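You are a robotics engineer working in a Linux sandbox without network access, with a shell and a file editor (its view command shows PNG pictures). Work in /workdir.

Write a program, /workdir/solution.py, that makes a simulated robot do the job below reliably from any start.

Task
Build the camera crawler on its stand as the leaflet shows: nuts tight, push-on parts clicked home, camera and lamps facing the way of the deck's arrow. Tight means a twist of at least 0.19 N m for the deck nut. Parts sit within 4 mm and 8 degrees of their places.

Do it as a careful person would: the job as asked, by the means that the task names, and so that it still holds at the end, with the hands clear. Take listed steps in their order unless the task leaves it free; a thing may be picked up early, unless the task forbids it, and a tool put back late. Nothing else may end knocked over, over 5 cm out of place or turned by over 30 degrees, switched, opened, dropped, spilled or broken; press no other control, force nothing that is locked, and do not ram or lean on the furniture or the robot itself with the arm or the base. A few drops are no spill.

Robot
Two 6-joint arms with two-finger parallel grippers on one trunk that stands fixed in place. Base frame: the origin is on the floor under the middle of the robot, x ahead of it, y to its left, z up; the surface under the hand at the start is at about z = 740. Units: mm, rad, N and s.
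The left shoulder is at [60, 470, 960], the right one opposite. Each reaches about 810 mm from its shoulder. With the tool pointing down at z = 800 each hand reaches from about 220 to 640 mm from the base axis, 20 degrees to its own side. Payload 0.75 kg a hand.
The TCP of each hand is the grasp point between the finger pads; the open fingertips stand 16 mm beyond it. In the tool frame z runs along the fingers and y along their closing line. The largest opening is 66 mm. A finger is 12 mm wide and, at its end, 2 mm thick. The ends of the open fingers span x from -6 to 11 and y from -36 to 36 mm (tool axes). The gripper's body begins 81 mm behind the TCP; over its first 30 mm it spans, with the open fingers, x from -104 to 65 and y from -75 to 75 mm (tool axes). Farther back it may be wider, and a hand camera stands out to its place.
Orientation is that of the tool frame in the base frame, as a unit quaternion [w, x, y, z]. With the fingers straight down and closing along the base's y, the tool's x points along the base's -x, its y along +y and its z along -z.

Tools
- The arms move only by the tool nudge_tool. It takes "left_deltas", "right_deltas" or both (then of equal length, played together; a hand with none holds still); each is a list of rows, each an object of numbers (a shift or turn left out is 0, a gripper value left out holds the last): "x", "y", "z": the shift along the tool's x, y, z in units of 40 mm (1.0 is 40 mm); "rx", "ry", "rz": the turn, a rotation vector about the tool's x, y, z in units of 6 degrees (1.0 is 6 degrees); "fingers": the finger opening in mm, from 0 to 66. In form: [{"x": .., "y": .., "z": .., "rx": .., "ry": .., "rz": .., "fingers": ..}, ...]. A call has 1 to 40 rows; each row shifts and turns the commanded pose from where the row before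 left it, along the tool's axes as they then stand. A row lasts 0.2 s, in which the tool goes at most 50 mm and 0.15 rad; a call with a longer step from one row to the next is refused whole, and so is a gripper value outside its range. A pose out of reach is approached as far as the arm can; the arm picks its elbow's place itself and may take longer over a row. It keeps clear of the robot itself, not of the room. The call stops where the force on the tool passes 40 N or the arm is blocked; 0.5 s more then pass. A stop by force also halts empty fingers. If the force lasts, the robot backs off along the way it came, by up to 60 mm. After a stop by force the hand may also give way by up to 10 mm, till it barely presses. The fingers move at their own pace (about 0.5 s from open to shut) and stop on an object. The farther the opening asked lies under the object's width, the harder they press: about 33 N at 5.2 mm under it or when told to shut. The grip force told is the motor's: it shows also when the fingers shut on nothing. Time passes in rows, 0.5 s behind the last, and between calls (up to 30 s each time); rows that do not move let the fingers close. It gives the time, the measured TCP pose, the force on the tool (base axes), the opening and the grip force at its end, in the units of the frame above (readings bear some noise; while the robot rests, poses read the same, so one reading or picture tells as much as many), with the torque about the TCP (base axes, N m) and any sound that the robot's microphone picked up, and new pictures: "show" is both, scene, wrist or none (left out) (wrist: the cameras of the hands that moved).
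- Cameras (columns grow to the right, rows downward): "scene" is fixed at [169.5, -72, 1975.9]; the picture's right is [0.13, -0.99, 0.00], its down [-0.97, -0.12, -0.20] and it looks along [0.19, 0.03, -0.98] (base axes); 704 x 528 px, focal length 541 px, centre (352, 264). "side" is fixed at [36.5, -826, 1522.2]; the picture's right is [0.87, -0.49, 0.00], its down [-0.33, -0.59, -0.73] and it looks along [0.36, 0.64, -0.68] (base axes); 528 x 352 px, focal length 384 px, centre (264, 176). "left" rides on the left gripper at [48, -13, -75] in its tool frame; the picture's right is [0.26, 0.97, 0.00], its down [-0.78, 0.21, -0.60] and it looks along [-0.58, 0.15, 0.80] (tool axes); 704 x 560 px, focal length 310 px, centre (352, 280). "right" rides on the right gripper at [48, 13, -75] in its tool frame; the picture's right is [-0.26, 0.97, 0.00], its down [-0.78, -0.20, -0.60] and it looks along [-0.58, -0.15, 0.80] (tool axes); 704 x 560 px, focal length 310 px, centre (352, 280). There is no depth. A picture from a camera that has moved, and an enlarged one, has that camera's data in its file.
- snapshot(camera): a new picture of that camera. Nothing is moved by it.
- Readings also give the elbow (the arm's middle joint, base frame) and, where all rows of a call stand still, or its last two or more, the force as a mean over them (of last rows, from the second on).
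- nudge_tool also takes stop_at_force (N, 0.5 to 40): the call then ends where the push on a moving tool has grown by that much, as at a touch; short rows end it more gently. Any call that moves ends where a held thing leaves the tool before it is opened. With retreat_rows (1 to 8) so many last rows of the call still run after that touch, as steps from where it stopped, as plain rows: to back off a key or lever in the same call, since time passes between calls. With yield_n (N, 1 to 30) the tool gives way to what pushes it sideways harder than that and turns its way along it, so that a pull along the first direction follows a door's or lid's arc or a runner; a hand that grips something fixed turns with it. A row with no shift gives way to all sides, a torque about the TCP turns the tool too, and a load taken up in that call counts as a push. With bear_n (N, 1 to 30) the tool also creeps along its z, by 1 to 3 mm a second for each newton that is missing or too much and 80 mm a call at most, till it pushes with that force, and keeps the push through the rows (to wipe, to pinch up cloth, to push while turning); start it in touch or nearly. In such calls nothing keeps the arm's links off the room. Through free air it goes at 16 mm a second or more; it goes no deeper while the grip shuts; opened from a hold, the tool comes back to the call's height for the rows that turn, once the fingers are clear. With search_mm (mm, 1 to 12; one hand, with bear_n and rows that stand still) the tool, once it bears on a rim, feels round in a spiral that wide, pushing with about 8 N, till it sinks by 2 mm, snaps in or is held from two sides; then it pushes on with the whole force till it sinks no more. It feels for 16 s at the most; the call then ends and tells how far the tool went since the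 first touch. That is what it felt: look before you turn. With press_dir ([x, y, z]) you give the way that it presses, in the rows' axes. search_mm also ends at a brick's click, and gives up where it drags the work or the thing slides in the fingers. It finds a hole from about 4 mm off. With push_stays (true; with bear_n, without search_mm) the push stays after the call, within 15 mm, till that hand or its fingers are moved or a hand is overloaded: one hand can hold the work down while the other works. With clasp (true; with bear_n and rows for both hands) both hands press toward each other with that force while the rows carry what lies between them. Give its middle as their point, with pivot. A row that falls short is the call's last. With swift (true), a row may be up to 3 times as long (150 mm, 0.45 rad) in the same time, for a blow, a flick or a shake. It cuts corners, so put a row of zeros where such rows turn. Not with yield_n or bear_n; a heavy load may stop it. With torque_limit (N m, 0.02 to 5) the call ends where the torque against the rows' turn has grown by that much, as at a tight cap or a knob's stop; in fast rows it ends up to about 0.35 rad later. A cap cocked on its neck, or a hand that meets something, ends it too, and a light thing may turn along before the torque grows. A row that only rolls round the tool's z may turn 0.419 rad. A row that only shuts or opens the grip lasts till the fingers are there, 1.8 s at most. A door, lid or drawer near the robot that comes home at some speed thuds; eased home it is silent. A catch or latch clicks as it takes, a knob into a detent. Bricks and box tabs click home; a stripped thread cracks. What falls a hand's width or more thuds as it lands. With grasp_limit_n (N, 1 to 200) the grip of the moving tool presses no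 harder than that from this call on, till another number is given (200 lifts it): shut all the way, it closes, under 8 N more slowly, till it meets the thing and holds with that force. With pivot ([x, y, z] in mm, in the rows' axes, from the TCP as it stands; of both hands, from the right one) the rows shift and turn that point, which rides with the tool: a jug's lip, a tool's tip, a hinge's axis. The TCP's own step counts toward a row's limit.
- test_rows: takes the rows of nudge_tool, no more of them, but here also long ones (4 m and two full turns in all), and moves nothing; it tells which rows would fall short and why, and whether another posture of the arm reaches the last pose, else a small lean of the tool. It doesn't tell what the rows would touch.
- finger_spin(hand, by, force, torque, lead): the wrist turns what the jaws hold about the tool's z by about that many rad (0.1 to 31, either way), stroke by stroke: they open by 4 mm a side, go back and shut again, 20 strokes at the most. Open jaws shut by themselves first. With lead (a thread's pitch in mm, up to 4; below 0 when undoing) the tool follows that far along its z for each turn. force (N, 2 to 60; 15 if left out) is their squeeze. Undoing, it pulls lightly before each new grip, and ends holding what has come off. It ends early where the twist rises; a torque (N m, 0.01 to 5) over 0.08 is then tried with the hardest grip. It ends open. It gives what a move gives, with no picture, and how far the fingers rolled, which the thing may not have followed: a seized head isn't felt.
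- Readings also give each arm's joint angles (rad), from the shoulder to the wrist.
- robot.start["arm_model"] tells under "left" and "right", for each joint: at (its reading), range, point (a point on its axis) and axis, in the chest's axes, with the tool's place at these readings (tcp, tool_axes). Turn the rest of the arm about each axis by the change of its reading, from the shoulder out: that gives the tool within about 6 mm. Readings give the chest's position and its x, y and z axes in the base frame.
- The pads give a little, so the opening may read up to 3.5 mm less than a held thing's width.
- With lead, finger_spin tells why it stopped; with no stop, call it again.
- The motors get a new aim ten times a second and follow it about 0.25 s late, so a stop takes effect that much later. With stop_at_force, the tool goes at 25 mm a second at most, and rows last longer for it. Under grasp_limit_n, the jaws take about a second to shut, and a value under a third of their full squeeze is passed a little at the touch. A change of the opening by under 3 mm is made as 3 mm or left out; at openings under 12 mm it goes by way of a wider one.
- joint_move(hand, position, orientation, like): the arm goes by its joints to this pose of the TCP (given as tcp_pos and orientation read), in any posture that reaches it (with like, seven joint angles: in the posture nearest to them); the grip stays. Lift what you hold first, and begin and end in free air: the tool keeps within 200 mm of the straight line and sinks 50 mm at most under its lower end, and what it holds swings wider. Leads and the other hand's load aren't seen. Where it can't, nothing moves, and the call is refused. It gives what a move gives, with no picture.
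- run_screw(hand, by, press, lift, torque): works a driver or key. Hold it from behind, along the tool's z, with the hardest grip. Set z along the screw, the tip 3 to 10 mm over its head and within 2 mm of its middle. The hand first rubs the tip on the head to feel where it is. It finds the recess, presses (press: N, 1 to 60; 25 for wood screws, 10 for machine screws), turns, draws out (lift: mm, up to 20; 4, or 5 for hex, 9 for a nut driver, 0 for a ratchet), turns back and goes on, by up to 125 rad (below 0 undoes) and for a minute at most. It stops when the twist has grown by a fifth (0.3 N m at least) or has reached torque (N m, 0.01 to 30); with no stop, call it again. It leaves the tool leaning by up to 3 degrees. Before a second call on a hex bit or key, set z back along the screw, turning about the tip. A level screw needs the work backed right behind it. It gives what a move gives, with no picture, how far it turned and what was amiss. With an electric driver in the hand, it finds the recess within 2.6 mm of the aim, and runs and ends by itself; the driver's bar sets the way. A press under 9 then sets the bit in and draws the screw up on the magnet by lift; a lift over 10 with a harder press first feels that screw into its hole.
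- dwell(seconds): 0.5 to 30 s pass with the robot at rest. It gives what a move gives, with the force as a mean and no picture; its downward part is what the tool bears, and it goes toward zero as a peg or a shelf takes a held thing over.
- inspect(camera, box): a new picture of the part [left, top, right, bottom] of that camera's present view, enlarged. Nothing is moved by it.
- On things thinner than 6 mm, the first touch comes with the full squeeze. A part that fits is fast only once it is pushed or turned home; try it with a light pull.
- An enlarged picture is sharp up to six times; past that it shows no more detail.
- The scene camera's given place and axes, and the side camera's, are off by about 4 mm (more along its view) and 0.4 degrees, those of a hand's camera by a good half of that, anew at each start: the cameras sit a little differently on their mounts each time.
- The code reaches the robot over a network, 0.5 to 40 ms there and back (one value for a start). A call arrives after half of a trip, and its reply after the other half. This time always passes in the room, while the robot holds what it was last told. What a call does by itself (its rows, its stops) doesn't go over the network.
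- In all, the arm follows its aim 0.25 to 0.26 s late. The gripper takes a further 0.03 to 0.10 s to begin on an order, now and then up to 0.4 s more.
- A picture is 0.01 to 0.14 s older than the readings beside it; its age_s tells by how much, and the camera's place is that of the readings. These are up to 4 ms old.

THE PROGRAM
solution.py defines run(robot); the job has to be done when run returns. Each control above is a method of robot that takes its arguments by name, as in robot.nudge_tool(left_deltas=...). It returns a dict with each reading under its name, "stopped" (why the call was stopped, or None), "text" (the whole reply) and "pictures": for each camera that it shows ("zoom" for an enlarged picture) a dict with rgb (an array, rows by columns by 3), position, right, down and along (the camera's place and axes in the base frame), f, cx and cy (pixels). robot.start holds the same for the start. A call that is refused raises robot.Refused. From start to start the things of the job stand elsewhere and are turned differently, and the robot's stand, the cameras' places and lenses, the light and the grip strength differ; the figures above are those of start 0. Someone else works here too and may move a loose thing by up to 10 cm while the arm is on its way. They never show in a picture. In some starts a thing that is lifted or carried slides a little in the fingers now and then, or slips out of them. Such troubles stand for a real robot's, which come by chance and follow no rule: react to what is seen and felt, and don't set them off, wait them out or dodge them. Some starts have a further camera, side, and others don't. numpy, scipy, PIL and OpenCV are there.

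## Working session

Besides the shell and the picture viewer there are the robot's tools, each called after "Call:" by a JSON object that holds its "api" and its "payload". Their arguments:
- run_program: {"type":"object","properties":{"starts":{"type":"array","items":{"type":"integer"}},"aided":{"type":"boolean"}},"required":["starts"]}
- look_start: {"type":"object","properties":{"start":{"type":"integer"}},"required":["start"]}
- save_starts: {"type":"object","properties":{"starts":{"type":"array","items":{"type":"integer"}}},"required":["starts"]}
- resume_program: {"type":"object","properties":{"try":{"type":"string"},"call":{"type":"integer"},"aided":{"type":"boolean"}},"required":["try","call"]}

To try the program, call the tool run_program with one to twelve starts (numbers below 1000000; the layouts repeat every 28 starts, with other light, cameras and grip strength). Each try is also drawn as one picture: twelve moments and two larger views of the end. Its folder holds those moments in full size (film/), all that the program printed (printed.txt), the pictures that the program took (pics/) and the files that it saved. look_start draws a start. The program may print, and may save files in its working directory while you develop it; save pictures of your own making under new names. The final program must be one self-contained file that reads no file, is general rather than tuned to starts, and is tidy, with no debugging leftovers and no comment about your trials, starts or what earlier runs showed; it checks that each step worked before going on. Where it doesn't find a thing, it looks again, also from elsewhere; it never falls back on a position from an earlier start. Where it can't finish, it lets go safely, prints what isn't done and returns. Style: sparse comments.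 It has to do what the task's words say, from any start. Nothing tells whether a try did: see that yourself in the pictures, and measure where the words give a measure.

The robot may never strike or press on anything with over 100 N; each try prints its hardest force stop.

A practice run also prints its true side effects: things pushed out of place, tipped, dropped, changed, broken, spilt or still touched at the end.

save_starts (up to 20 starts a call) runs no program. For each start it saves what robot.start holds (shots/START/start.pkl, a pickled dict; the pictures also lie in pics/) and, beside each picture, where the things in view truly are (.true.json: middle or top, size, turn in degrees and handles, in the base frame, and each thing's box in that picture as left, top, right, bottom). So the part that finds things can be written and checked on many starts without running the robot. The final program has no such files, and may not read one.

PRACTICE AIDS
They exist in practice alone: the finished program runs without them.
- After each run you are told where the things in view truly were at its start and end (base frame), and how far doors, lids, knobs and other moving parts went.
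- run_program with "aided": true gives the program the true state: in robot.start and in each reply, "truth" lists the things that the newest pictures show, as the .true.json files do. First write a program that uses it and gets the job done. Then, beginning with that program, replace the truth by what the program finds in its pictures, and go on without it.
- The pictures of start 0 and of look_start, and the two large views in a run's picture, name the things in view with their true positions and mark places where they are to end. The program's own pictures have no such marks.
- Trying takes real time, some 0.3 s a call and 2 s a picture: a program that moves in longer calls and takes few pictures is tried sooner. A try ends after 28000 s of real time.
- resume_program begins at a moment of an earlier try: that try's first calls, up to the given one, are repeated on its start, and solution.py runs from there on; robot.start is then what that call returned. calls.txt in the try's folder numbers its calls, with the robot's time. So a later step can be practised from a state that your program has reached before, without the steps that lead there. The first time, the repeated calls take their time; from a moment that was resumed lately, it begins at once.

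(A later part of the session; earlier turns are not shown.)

Call:
{"api": "run_program", "payload": {"starts": [12,41,102]}}

```text
start 12: the program ran to its end; ended at 205 s after 116 calls; force stops 0; side effects: none; picture: runs/019_start12/film.png
truly, at the start (base frame, mm): work stand middle [515.0, 44.0, 768.0], turned 174.0 degrees; crawler chassis middle [512.0, 469.0, 779.0], turned -111.0 degrees; drive wheel unit middle [479.0, -151.0, 787.0], turned -90.0 degrees; drive wheel unit middle [479.0, -239.0, 787.0], turned -90.0 degrees; drive wheel unit middle [569.0, -151.0, 787.0], turned -90.0 degrees; drive wheel unit middle [569.0, -239.0, 787.0], turned -90.0 degrees; battery pack middle [356.0, 345.0, 762.0], turned -98.0 degrees; crawler bumper middle [325.0, 56.0, 750.0], turned 95.0 degrees; crawler bumper middle [660.0, -437.0, 750.0], turned 85.0 degrees; crawler deck middle [500.0, 257.0, 769.0], turned -13.0 degrees; roll bar middle [467.0, -313.0, 799.0], turned 0.0 degrees; roll bar middle [467.0, -359.0, 799.0], turned 0.0 degrees; radio receiver middle [352.0, 168.0, 752.0], turned -91.0 degrees; mast camera middle [360.0, -429.0, 759.0], turned -162.0 degrees; deck nut middle [313.0, 5.0, 752.0], turned 124.0 degrees; deck nut middle [388.0, -311.0, 761.0], turned 70.0 degrees
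truly, at the end (base frame, mm): work stand middle [515.0, 44.0, 768.0], turned 174.0 degrees; crawler chassis middle [512.0, 469.0, 779.0], turned -111.0 degrees; drive wheel unit middle [479.0, -151.0, 787.0], turned -90.0 degrees; drive wheel unit middle [479.0, -239.0, 787.0], turned -90.0 degrees; drive wheel unit middle [569.0, -151.0, 787.0], turned -90.0 degrees; drive wheel unit middle [569.0, -239.0, 787.0], turned -90.0 degrees; battery pack middle [356.0, 345.0, 762.0], turned -98.0 degrees; crawler bumper middle [325.0, 56.0, 750.0], turned 95.0 degrees; crawler bumper middle [660.0, -437.0, 750.0], turned 85.0 degrees; crawler deck middle [500.0, 257.0, 769.0], turned -13.0 degrees; roll bar middle [467.0, -313.0, 799.0], turned 0.0 degrees; roll bar middle [467.0, -359.0, 799.0], turned 0.0 degrees; radio receiver middle [352.0, 168.0, 752.0], turned -91.0 degrees; mast camera middle [360.0, -429.0, 759.0], turned -162.0 degrees; deck nut middle [313.0, 5.0, 752.0], turned 124.0 degrees; deck nut middle [388.0, -311.0, 761.0], turned 70.0 degrees
calls 116 real 51 cpu 2 filled 0

start 41: the program ran to its end; ended at 204 s after 116 calls; force stops 0; side effects: none; picture: runs/019_start41/film.png
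truly, at the start (base frame, mm): work stand middle [489.0, 58.0, 768.0], turned -135.0 degrees; crawler chassis middle [429.0, 461.0, 779.0], turned 1.0 degrees; drive wheel unit middle [322.0, -38.0, 768.0], turned -117.0 degrees; drive wheel unit middle [479.0, -239.0, 787.0], turned -90.0 degrees; drive wheel unit middle [569.0, -151.0, 787.0], turned -90.0 degrees; drive wheel unit middle [569.0, -239.0, 787.0], turned -90.0 degrees; battery pack middle [357.0, 321.0, 762.0], turned -89.0 degrees; crawler bumper middle [507.0, -448.0, 750.0], turned -18.0 degrees; crawler bumper middle [286.0, -379.0, 759.0], turned -7.0 degrees; crawler deck middle [494.0, 324.0, 769.0], turned 1.0 degrees; roll bar middle [467.0, -313.0, 799.0], turned 0.0 degrees; roll bar middle [467.0, -359.0, 799.0], turned 0.0 degrees; radio receiver middle [610.0, 197.0, 752.0], turned 28.0 degrees; mast camera middle [654.0, -348.0, 760.0], turned 33.0 degrees; deck nut middle [352.0, -415.0, 752.0], turned 176.0 degrees; deck nut middle [619.0, -77.0, 752.0], turned -24.0 degrees
truly, at the end (base frame, mm): work stand middle [489.0, 58.0, 768.0], turned -135.0 degrees; crawler chassis middle [429.0, 461.0, 779.0], turned 1.0 degrees; drive wheel unit middle [322.0, -38.0, 768.0], turned -117.0 degrees; drive wheel unit middle [479.0, -239.0, 787.0], turned -90.0 degrees; drive wheel unit middle [569.0, -151.0, 787.0], turned -90.0 degrees; drive wheel unit middle [569.0, -239.0, 787.0], turned -90.0 degrees; battery pack middle [357.0, 321.0, 762.0], turned -89.0 degrees; crawler bumper middle [507.0, -448.0, 750.0], turned -18.0 degrees; crawler bumper middle [286.0, -379.0, 759.0], turned -7.0 degrees; crawler deck middle [494.0, 324.0, 769.0], turned 1.0 degrees; roll bar middle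 [467.0, -313.0, 799.0], turned 0.0 degrees; roll bar middle [467.0, -359.0, 799.0], turned 0.0 degrees; radio receiver middle [610.0, 197.0, 752.0], turned 28.0 degrees; mast camera middle [654.0, -348.0, 760.0], turned 33.0 degrees; deck nut middle [352.0, -415.0, 752.0], turned 176.0 degrees; deck nut middle [619.0, -77.0, 752.0], turned -24.0 degrees
calls 116 real 50 cpu 2 filled 0

start 102: the program ran to its end; ended at 204 s after 116 calls; force stops 0; side effects: none; picture: runs/019_start102/film.png
truly, at the start (base frame, mm): work stand middle [488.0, 196.0, 768.0], turned -149.0 degrees; crawler chassis middle [438.0, 648.0, 779.0], turned 42.0 degrees; drive wheel unit middle [479.0, -51.0, 787.0], turned -90.0 degrees; drive wheel unit middle [479.0, -139.0, 787.0], turned -90.0 degrees; drive wheel unit middle [653.0, -298.0, 768.0], turned 164.0 degrees; drive wheel unit middle [569.0, -139.0, 787.0], turned -90.0 degrees; battery pack middle [370.0, 439.0, 762.0], turned -88.0 degrees; crawler bumper middle [566.0, -391.0, 750.0], turned -74.0 degrees; crawler bumper middle [306.0, -126.0, 759.0], turned -60.0 degrees; crawler deck middle [507.0, 443.0, 769.0], turned 2.0 degrees; roll bar middle [467.0, -213.0, 799.0], turned 0.0 degrees; roll bar middle [467.0, -259.0, 799.0], turned 0.0 degrees; radio receiver middle [349.0, 282.0, 752.0], turned -104.0 degrees; mast camera middle [588.0, 23.0, 763.0], turned 68.0 degrees; deck nut middle [468.0, 54.0, 752.0], turned 104.0 degrees; deck nut middle [263.0, -202.0, 752.0], turned 31.0 degrees
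truly, at the end (base frame, mm): work stand middle [488.0, 196.0, 768.0], turned -149.0 degrees; crawler chassis middle [438.0, 648.0, 779.0], turned 42.0 degrees; drive wheel unit middle [479.0, -51.0, 787.0], turned -90.0 degrees; drive wheel unit middle [479.0, -139.0, 787.0], turned -90.0 degrees; drive wheel unit middle [653.0, -298.0, 768.0], turned 164.0 degrees; drive wheel unit middle [569.0, -139.0, 787.0], turned -90.0 degrees; battery pack middle [370.0, 439.0, 762.0], turned -88.0 degrees; crawler bumper middle [566.0, -391.0, 750.0], turned -74.0 degrees; crawler bumper middle [306.0, -126.0, 759.0], turned -60.0 degrees; crawler deck middle [507.0, 443.0, 769.0], turned 2.0 degrees; roll bar middle [467.0, -213.0, 799.0], turned 0.0 degrees; roll bar middle [467.0, -259.0, 799.0], turned 0.0 degrees; radio receiver middle [349.0, 282.0, 752.0], turned -104.0 degrees; mast camera middle [588.0, 23.0, 763.0], turned 68.0 degrees; deck nut middle [468.0, 54.0, 752.0], turned 104.0 degrees; deck nut middle [263.0, -202.0, 752.0], turned 31.0 degrees
calls 116 real 52 cpu 2 filled 0
```

```bash
cd /workdir; wc -l dev/p*.py dev/dev.py; ls dev runs
```

```text
   221 dev/p1_geom.py
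   291 dev/p2_vision.py
    54 dev/p3_kin.py
   164 dev/p4_parts.py
   206 dev/p5_arm.py
   309 dev/p6_find.py
   403 dev/p7_plan.py
   428 dev/p8_job.py
   142 dev/pm.py
    58 dev/dev.py
  2276 total
dev:
base0.py
data.py
dev.py
e1.py
e2.py
e3.py
exp0.py
lib.py
mk.sh
mont.py
o10.pkl
o10r.pkl
o9.pkl
obs_scene.pkl
old
p1_geom.py
p2_vision.py
p3_kin.py
p4_parts.py
p5_arm.py
p6_find.py
p7_plan.py
p8_job.py
par.json
pm.py
s2.py
show.py
t1.py
t10.py
t11.py
t12.py
t13.py
t14.py
t15.py
t16.py
t17.py
t17.sh
t18.py
t19.py
t2.py
t20.py
t21.py
t22.py
t23.py
t24.py
t3.py
t4.py
t5.py
t6.py
t7.py
t8.py
t9.py
util.py
x.py

runs:
003_start0
004_start0
004_start1
005_start10
005_start11
005_start12
005_start13
005_start2
005_start3
005_start4
005_start5
005_start6
005_start7
005_start8
005_start9
006_start0
007_start4
008_start4
009_start4
010_start4
010_start7
010_start9
011_start4
012_start4
013_start9
014_start14
014_start15
014_start16
014_start17
014_start18
014_start19
014_start20
014_start21
014_start22
014_start23
014_start24
014_start25
015_start26
015_start27
016_start12
017_start12
018_start12
019_start102
019_start12
019_start41
```

```bash
cd /workdir/dev; cat p1_geom.py p3_kin.py p5_arm.py
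```

```text
import itertools
from collections import namedtuple
from functools import cached_property, lru_cache

import cv2
import numpy as np
from scipy.optimize import least_squares
from scipy.spatial import ConvexHull
from scipy.spatial.transform import Rotation

EX, EY, EZ = np.eye(3)
DEG = np.pi / 180
TABLE = 740.0


# ---------------------------------------------------------------- frames

def unit(v):
    v = np.asarray(v, float)
    return v / (np.linalg.norm(v, axis=-1, keepdims=True) + 1e-12)


def norm(v):
    return float(np.linalg.norm(v))


def rot(vector):
    return cv2.Rodrigues(np.asarray(vector, float))[0]


def rotvec(R):
    return Rotation.from_matrix(R[:3, :3]).as_rotvec()


def frame(p=(0, 0, 0), R=None):
    T = np.eye(4)
    T[:3, 3] = p
    if R is not None:
        T[:3, :3] = R
    return T


def shift(x=0.0, y=0.0, z=0.0):
    return frame((x, y, z))


def turn(axis, degrees):
    return frame(R=rot(np.asarray(axis) * degrees * DEG))


def inv(T):
    return frame(-T[:3, :3].T @ T[:3, 3], T[:3, :3].T)


def apply(T, points):
    return np.asarray(points, float) @ T[:3, :3].T + T[:3, 3]


def moved(T, step):
    """T shifted by step[:3] and turned by step[3:] about its own origin, in the outer axes."""
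    return frame(T[:3, 3] + step[:3], rot(step[3:]) @ T[:3, :3])


def gap(A, B):
    """The step that takes A to B."""
    return np.r_[B[:3, 3] - A[:3, 3], rotvec(B[:3, :3] @ A[:3, :3].T)]


def angle(a, b):
    return float(np.degrees(np.arccos(np.clip(unit(a) @ unit(b), -1, 1))))


def align(a, b):
    """The least turn that takes direction a to b."""
    return rot(unit(np.cross(a, b)) * angle(a, b) * DEG)


def heading(T):
    return float(np.degrees(np.arctan2(T[1, 0] - T[0, 1], T[0, 0] + T[1, 1])))


def skew(v):
    return np.array([[0, -v[2], v[1]], [v[2], 0, -v[0]], [-v[1], v[0], 0.0]])


# ---------------------------------------------------------------- solids

Solid = namedtuple("Solid", "planes corners paint axis radius rounding")


def hull(points, paint, rounding=0.0):
    points = np.asarray(points, float)
    faces = ConvexHull(points).equations
    planes = faces[np.unique(faces.round(5) + 0.0, axis=0, return_index=True)[1]]
    return Solid(planes, points, paint, None, 0.0, rounding)


def box(xs, ys, zs, paint, rounding=0.0):
    return hull(list(itertools.product(xs, ys, zs)), paint, rounding)


def rod(a, b, radius, paint, rims=True):
    a, b = np.array(a, float), np.array(b, float)
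    w = unit(b - a)
    u = unit(np.cross(w, EZ if abs(w[2]) < 0.9 else EX))
    corners = [c + radius * (i * u + j * np.cross(w, u)) for c in (a, b) for i in (-1, 1) for j in (-1, 1)]
    planes = np.array([np.r_[-w, w @ a], np.r_[w, -w @ b]])
    return Solid(planes, np.array(corners), paint, (a, b), radius, 0.0 if rims else 1.0)


def peg(x, y, zs, radius, paint):
    return rod((x, y, zs[0]), (x, y, zs[1]), radius, paint)


def walls(x, y, inner, thick, zs, paint):
    (a, b), t = inner, thick
    return [box((x + s * a, x + s * (a + t)), (y - b - t, y + b + t), zs, paint) for s in (-1, 1)] + \
           [box((x - a, x + a), (y + s * b, y + s * (b + t)), zs, paint) for s in (-1, 1)]


def solid_edges(s, pitch):
    """Rows of point, tangent, two face normals, rounding and radius along the solid's edges."""
    def along(a, b, n1, n2, rounding, radius):
        t = (np.arange(n := max(2, round(norm(b - a) / pitch)))[:, None] + 0.5) / n
        return np.c_[a + t * (b - a), np.tile(np.r_[unit(b - a), n1, n2, rounding, radius], (n, 1))]

    rows = []
    if s.axis is None:
        on = np.abs(s.corners @ s.planes[:, :3].T + s.planes[:, 3]) < 1e-4
        for i, j in itertools.combinations(range(len(s.corners)), 2):
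            faces = np.flatnonzero(on[i] & on[j])
            if len(faces) == 2 and norm(s.corners[i] - s.corners[j]) > 1:
                rows.append(along(s.corners[i], s.corners[j], *s.planes[faces, :3], s.rounding, 0))
        return np.vstack(rows)
    a, b = s.axis
    w = unit(b - a)
    if norm(b - a) > 1:
        rows += [along(a, b, w, w, 0, side * s.radius) for side in (-1, 1)]
    if not s.rounding:
        n = max(12, round(2 * np.pi * s.radius / pitch))
        u, t = unit(s.corners[2] - s.corners[0]), np.arange(n)[:, None] * 2 * np.pi / n
        out = np.cos(t) * u + np.sin(t) * np.cross(w, u)
        for c, cap in ((a, -w), (b, w)):
            rows.append(np.c_[c + s.radius * out, np.cross(w, out), out, np.tile(np.r_[cap, 0, 0], (n, 1))])
    return np.vstack(rows)


class Shape:
    """A union of convex solids, with sample points along its edges."""

    def __init__(self, solids, pitch=2.0):
        self.solids = solids
        self.planes = np.zeros((len(solids), max(len(s.planes) for s in solids), 4))
        self.planes[:, :, 3] = -1e6
        for i, s in enumerate(solids):
            self.planes[i, :len(s.planes)] = s.planes
        self.lo = np.array([s.corners.min(0) for s in solids])
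        self.hi = np.array([s.corners.max(0) for s in solids])
        pick = np.array(list(itertools.product((0, 1), repeat=3)), bool)
        self.corners = np.where(pick, self.hi[:, None], self.lo[:, None])
        self.middle = (self.lo.min(0) + self.hi.max(0)) / 2
        self.reach = norm(self.hi.max(0) - self.middle)
        self.radius = np.array([s.radius for s in solids])
        self.base = np.array([s.axis[0] if s.axis else EZ for s in solids])
        self.axis = np.array([unit(s.axis[1] - s.axis[0]) if s.axis else EZ for s in solids])
        self.paint = np.array([s.paint for s in solids])
        edges = np.vstack([solid_edges(s, pitch) for s in solids])
        both, first, second = (self.distance(edges[:, :3] + 0.02 * (i * edges[:, 6:9] + j * edges[:, 9:12])) > 0
                               for i, j in ((1, 1), (1, -1), (-1, 1)))
        tube = edges[:, 13] != 0
        hollow = ~tube & ~both & (first ^ second)
        edges[hollow & first, 9:12] *= -1
        edges[hollow & second, 6:9] *= -1
        edges[hollow, 12] = 0
        self.edges = edges[tube | hollow | (both & first & second)]
        lines = edges[edges[:, 13] > 0]
        across = unit(np.cross(lines[:, 3:6], (0.01, 1, 0.01))) * lines[:, 13:]
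        diagonals = [np.linspace(a, b, int(norm(b - a) / 6)) for s in solids if s.axis is None
                     for a, b in itertools.combinations(s.corners, 2) if norm(b - a) > 120]
        self.skin = np.vstack([edges[~tube & both, :3], *diagonals] +
                              [lines[:, :3] + s * d for s in (-1, 1) for d in (across, np.cross(across, lines[:, 3:6]))])

    def distance(self, points):
        """A lower bound of each point's distance from the shape; below zero inside."""
        d = (np.einsum("nc,mkc->nmk", points, self.planes[:, :, :3], optimize=True) + self.planes[:, :, 3]).max(2)
        tube = self.radius > 0
        if tube.any():
            off = np.linalg.norm(np.cross(points[:, None] - self.base[tube], self.axis[tube]), axis=2)
            d[:, tube] = np.maximum(d[:, tube], off - self.radius[tube])
        return d.min(1)

    def cast(self, T, rays):
        """Depth, paint and normal where rays (z = 1) from a camera meet the shape, which stands at T before it."""
        depth, paint, normal = np.full(len(rays), np.inf), np.full(len(rays), -1), np.zeros((len(rays), 3))
        c = apply(T, self.corners)
        uv = c[..., :2] / np.maximum(c[..., 2:], 0.5)
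        lo, hi = uv.min(1), uv.max(1)
        near = (rays[:, :1] >= lo[:, 0]) & (rays[:, :1] <= hi[:, 0]) & (rays[:, 1:2] >= lo[:, 1]) & (rays[:, 1:2] <= hi[:, 1])
        i, j = np.nonzero(near & (c[..., 2].max(1) > 1))
        if not len(i):
            return depth, paint, normal
        eye, d = inv(T)[:3, 3], rays[i] @ T[:3, :3]
        slope = np.einsum("nkc,nc->nk", self.planes[j, :, :3], d) + 1e-12
        t = -(self.planes[..., :3] @ eye + self.planes[..., 3])[j] / slope
        enter = np.where(slope < 0, t, -np.inf)
        face = enter.argmax(1)
        t0, t1, n = enter.max(1), np.where(slope > 0, t, np.inf).min(1), self.planes[j, face, :3]
        k = np.flatnonzero(self.radius[j] > 0)
        if len(k):
            w, o = self.axis[j[k]], eye - self.base[j[k]]
            o, e = o - w * (o * w).sum(1)[:, None], d[k] - w * (d[k] * w).sum(1)[:, None]
            a, b = (e * e).sum(1) + 1e-12, (o * e).sum(1)
            disc = b * b - a * ((o * o).sum(1) - self.radius[j[k]] ** 2)
            root = np.sqrt(np.abs(disc))
            first = np.where(disc > 0, (-b - root) / a, 1e9)
            n[k] = np.where((first > t0[k])[:, None], unit(o + first[:, None] * e), n[k])
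            t0[k], t1[k] = np.maximum(t0[k], first), np.minimum(t1[k], (-b + root) / a)
        hit = np.flatnonzero((t0 < t1) & (t0 > 1))
        hit = hit[np.argsort(-t0[hit], kind="stable")]
        depth[i[hit]], paint[i[hit]], normal[i[hit]] = t0[hit], self.paint[j[hit]], n[hit] @ T[:3, :3].T
        return depth, paint, normal


# ---------------------------------------------------------------- kinematics

SIDES = {"left": 1, "right": -1}
UPPER, ELBOW_BEND, FOREARM, HAND = 305.85, 0.19595, 300.0, 199.7
LOWEST = np.array([-3.05, -1.81, 0.035, -3.05, -1.83, -3.05])
HIGHEST = np.array([3.05, 1.22, 3.1, 3.05, 2.19, 3.05])


def shoulder(side):
    return np.array([60.0, 470.0 * SIDES[side], 960.0])


def chain(side, q):
    """The tool's pose and each joint's point and axis; all joints count as the right arm's do."""
    R1 = rot(EZ * q[0])
    elbow = shoulder(side) + R1 @ rot(EY * (q[1] + ELBOW_BEND))[:, 2] * UPPER
    R3 = R1 @ rot(EY * (q[1] + q[2]))
    wrist = elbow + R3[:, 2] * FOREARM
    R5 = R3 @ rot(EZ * q[3]) @ rot(EY * q[4])
    points = np.array([shoulder(side), shoulder(side), elbow, wrist, wrist, wrist])
    axes = np.array([EZ, R1[:, 1], R1[:, 1], R3[:, 2], R5[:, 1], R5[:, 2]])
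    return frame(wrist + R5[:, 2] * HAND, R5 @ rot(EZ * q[5])), points, axes


def forward(side, q):
    return chain(side, q)[0]


def jacobian(side, q):
    T, points, axes = chain(side, q)
    return np.c_[np.cross(axes, T[:3, 3] - points), axes].T


def inverse(side, T):
    """Joint angles, elbow up and wrist bent down, for one pose or a stack of them; nan out of reach."""
    w = T[..., :3, 3] - HAND * T[..., :3, 2] - shoulder(side)
    flat, d = np.hypot(w[..., 0], w[..., 1]), np.linalg.norm(w, axis=-1)
    c = (d ** 2 - UPPER ** 2 - FOREARM ** 2) / (2 * UPPER * FOREARM)
    bend = np.arccos(np.where(np.abs(c) < 1, c, np.nan))
    q0 = np.arctan2(w[..., 1], w[..., 0])
    q1 = np.arctan2(flat, w[..., 2]) - np.arctan2(FOREARM * np.sin(bend), UPPER + FOREARM * np.cos(bend)) - ELBOW_BEND
    q2 = bend + ELBOW_BEND
    s0, c0, s, c = np.sin(q0), np.cos(q0), np.sin(q1 + q2), np.cos(q1 + q2)
    back = np.stack([np.stack(r, -1) for r in ((c0 * c, s0 * c, -s), (-s0, c0, 0 * s), (c0 * s, s0 * s, c))], -2)
    W = back @ T[..., :3, :3]
    return np.stack([q0, q1, q2, np.arctan2(W[..., 1, 2], W[..., 0, 2]), np.arccos(np.clip(W[..., 2, 2], -1, 1)),
                     np.arctan2(W[..., 2, 1], -W[..., 2, 0])], -1)


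def row_between(A, B):
    step = inv(A) @ B
    return dict(zip(("x", "y", "z", "rx", "ry", "rz"), map(float, np.r_[step[:3, 3] / 40, rotvec(step) / (6 * DEG)])))


# ---------------------------------------------------------------- the arms

FRICTION = np.array([3.0, 11.0, 4.0, 5.0, 4.5, 4.5]) / 1000
STIFFNESS = np.array([75, 265, 200, 55, 100, 12]) * 1000.0
UNFELT = np.array([0.4, 0.5, 0.5, 1.5, 1.5, 2.5]) / 1000
WIDEST = 66.0
BLADES = Shape([hull([(x, side * (33 + y), z) for xs, ys, z in (((-1.4, 8.8), (0, 0.8), 16.5), ((-20.4, 18.7), (5.3, 26), -36))
                      for x in xs for y in ys], BLACK) for side in BOTH], 1.0)
BLADES.edges = BLADES.edges[BLADES.edges[:, 2] > -25]


class Trouble(Exception):
    """A step did not go as planned."""


@lru_cache
def finger_shape(opening):
    """What the fingers hide from their camera."""
    solids, y = [], opening / 2
    for s in BOTH:
        levels = (((-2.4, 9.8), (-0.5, 1.8), 17.5), ((-27, 23), (6, 29), -52))
        solids += [hull([(x, s * (y + t), z) for xs, ts, z in levels for x in xs for t in ts], FINGER),
                   rod((22, s * (y + 5), -48), (22, s * (y + 24), -48), 10.5, FINGER),
                   box((-24, 24), (s * (y + 6), s * (y + 28)), (-82, -52), FINGER)]
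    return Shape(solids, 50)


def zoom_box(view, points):
    """The smallest box of the picture's own shape that holds the points, as far as the picture does."""
    uv = np.clip(view.pixels(points), 0, view.size)
    half = view.size * np.clip((np.ptp(uv, axis=0) / view.size).max(), 1 / 6, 1) / 2
    middle = np.clip((uv.min(0) + uv.max(0)) / 2, half, view.size - half)
    return [float(x) for x in np.r_[middle - half, middle + half]]


class Arm:
    """Moves one arm in true joint angles, which are the readings plus offsets."""

    def __init__(self, robot, side):
        self.robot, self.side = robot, side
        self.lens = View.of(robot.start["pictures"][side])
        self.offsets, self.drift, self.gains = np.zeros(6), np.zeros(3), np.ones(3)
        self.load = self.hold = None
        self.read(robot.start)
        self.mount = self.told_mount = frame((47.63, -12.65 * SIDES[side], -75), self.pose[:3, :3].T @ self.lens.T[:3, :3])
        self.drift = (self.lens.T @ inv(self.mount))[:3, 3] - self.pose[:3, 3]
        self.read(robot.start)
        self.aim, self.way, self.bias = self.joints.copy(), np.zeros(6), np.zeros(6)
        self.opening = WIDEST

    def read(self, reply):
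        w, x, y, z = reply[self.side + "_orientation"]
        told = frame(reply[self.side + "_tcp_pos"] + self.drift, Rotation.from_quat([x, y, z, w]).as_matrix())
        joints = inverse(self.side, told)
        if np.isnan(joints).any():
            joints = np.delete(reply[self.side + "_joint angles"], 2) * np.where([1, 0, 0, 1, 0, 1], -SIDES[self.side], 1)
        self.joints, self.width, self.reply = joints, reply[self.side + "_grip_width"], reply
        self.force = np.array(reply[self.side + "_ft_force"])

    @property
    def q(self):
        return self.joints + self.offsets

    @property
    def pose(self):
        return forward(self.side, self.q)

    def solve(self, T):
        q = inverse(self.side, T)
        if np.isnan(q).any():
            raise Trouble("a pose is out of reach")
        if q.ndim == 1 and abs(q[5] - self.q[5]) > 5 and abs(q[5]) > 3:
            q[5] -= 2 * np.pi * np.sign(q[5])
        return q

    def rows_to(self, aim):
        aim = np.clip(aim, LOWEST, HIGHEST)
        for n in itertools.count(max(1, int(np.abs(aim - self.aim).max() / 0.14))):
            poses = [forward(self.side, q) for q in np.linspace(self.aim, aim, n + 1)]
            steps = np.array([gap(a, b) for a, b in zip(poses, poses[1:])])
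            if np.linalg.norm(steps[:, :3], axis=1).max() < 42 and np.linalg.norm(steps[:, 3:], axis=1).max() < 0.14:
                self.aim = aim
                return [row_between(a, b) for a, b in zip(poses, poses[1:])]

    def send(self, rows, **options):
        while rows:
            self.read(self.robot.nudge_tool(**{self.side + "_deltas": rows[:40]}, **options))
            trace("nudge", self, len(rows), options)  #D
            rows = rows[40:]
            if self.reply["stopped"]:
                self.aim, self.way, self.bias = self.joints.copy(), np.zeros(6), np.zeros(6)
                raise Trouble(f"the {self.side} arm was stopped: {self.reply['stopped']}")

    def follow(self, path, push=None, free=True, opening=None, **options):
        """Go through these joint angles, aiming ahead of each joint's friction and of the push it is to give."""
        rows, last = [], self.q
        for q in path:
            felt = np.abs(q - last) > UNFELT
            self.way = np.where(felt, np.sign(q - last), self.way)
            aim = np.where(felt | (not free), q, last) - self.offsets + self.bias + self.way * FRICTION
            if push is not None:
                aim += jacobian(self.side, q).T @ np.r_[push, np.zeros(6 - len(push))] / STIFFNESS
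            rows += self.rows_to(aim)
            last = np.where(felt, q, last)
        if opening is not None and opening != self.opening:
            self.opening = rows[0]["fingers"] = float(opening)
        self.send(rows, **options)
        if free:
            self.learn()

    def learn(self):
        self.bias = self.aim - self.joints - self.way * FRICTION

    def line(self, T, **options):
        """Go straight to the pose."""
        start = self.pose
        step = gap(start, T)
        n = 1 + int(max(norm(step[:3]) / 25, norm(step[3:]) / 0.1))
        self.follow([self.solve(moved(start, step * (i + 1) / n)) for i in range(n)], **options)

    def miss(self, T):
        step = gap(self.pose, T)
        return max(norm(step[:3]), 60 * norm(step[3:]))

    def reach(self, T, within=0.7, tries=4, **options):
        """Go straight to the pose and correct what is left; tells whether it got there."""
        for _ in range(tries):
            self.line(T, **options)
            if self.miss(T) < within:
                return True
        return False

    def grip(self, opening, **options):
        self.opening = float(opening)
        self.send([{"fingers": self.opening}], **options)

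    def camera(self, joints=None):
        return forward(self.side, (self.joints if joints is None else joints) + self.offsets) @ self.mount

    def picture(self, points=None):
        """A view from the hand, enlarged round the points, and the joint readings that go with it."""
        if points is None:
            picture = self.robot.snapshot(camera=self.side)["pictures"][self.side]
        else:
            whole = View(self.lens.rgb, self.lens.f, *self.lens.centre, self.camera())
            picture = self.robot.inspect(camera=self.side, box=zoom_box(whole, points))["pictures"]["zoom"]
        view = View.of(picture, self.gains)
        joints = inverse(self.side, view.T @ inv(self.told_mount))
        view.joints = self.joints if np.isnan(joints).any() else joints
        view.T = self.camera(view.joints)
        view.hand = view.T @ inv(self.mount)
        view.hidden = [(finger_shape(round(self.width)), view.hand)]
        return view

    def find_fingers(self, views):
        """Set the camera's mount by the open fingers in its views."""
        views = [View(v.rgb, v.f, *v.centre, self.told_mount) for v in views]
        prior = spread(2, 0.25)
        starts = [seek(v, BLADES, np.eye(4), prior, (), 5, depths=(-2.5, 0, 2.5)) for v in views[:3]]
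        found = fit(views, BLADES, np.eye(4), prior, spans=(4, 2), start=max(starts, key=lambda f: f.score).T)
        trace("fingers", self.side, found.score, gap(np.eye(4), found.T))  #D
        if found.score > 0.3:
            self.mount = inv(found.T) @ self.told_mount


Sighting = namedtuple("Sighting", "arm joints thing seen info")


def sighting(arm, view, thing, found, prior):
    """What a fit tells of the thing's pose before the camera, apart from the prior and with the slop of the arm."""
    back = np.kron(np.eye(2), view.T[:3, :3].T)
    doubt = np.linalg.inv(found.info - 0.9 * prior) + np.linalg.inv(spread(*((0.5, 0.15) if arm else (1.0, 0.5))))
    return Sighting(arm, view.joints if arm else view.T, thing, inv(view.T) @ found.T,
                    np.linalg.cholesky(np.linalg.inv(back @ doubt @ back.T)).T)


def calibrate(arms, sightings, flat):
    """Solve for joint offsets, camera mounts, the scene camera's error and the poses of the things seen."""
    things = list(dict.fromkeys(s.thing for s in sightings))
    sizes = np.concatenate([np.r_[[0.03] * 6, [0.3] * 3, [0.3 * DEG] * 3]] * 2 + [[4, 4, 7, 0.007, 0.007, 0.007]] +
                           [[20, 20, 0.2, 0.001, 0.001, 0.2] if t in flat else [20, 20, 10, 0.2, 0.2, 0.2] for t in things])

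    def unpack(x):
        x = (x * sizes).reshape(-1, 6)
        mounts = [moved(shift(z=10), x[2 * i + 1]) @ shift(z=-10) @ arm.mount for i, arm in enumerate(arms)]
        return (x[0], x[2]), mounts, moved(np.eye(4), x[4]), [moved(t.T, step) for t, step in zip(things, x[5:])]

    def misses(x):
        offsets, mounts, scene, poses = unpack(x)
        out = []
        for s in sightings:
            i = arms.index(s.arm) if s.arm else None
            eye = forward(s.arm.side, s.joints + offsets[i]) @ mounts[i] if s.arm else s.joints @ scene
            out.append(s.info @ gap(s.seen, inv(eye) @ poses[things.index(s.thing)]))
        return np.r_[np.ravel(out), x]

    result = least_squares(misses, np.zeros(len(sizes)), loss="soft_l1", f_scale=1.5, max_nfev=25, ftol=1e-4)
    offsets, mounts, scene, poses = unpack(result.x)
    trace("calibrate", np.abs(result.fun[:6 * len(sightings)]).reshape(-1, 6).max(1), (result.x * sizes)[:30].reshape(-1, 6) * [1e3, 1e3, 1e3, 1e3, 1e3, 1e3])  #D
    for arm, offset, mount in zip(arms, offsets, mounts):
        arm.offsets, arm.mount = offset, mount
    for thing, T in zip(things, poses):
        thing.T = T
    return scene
```

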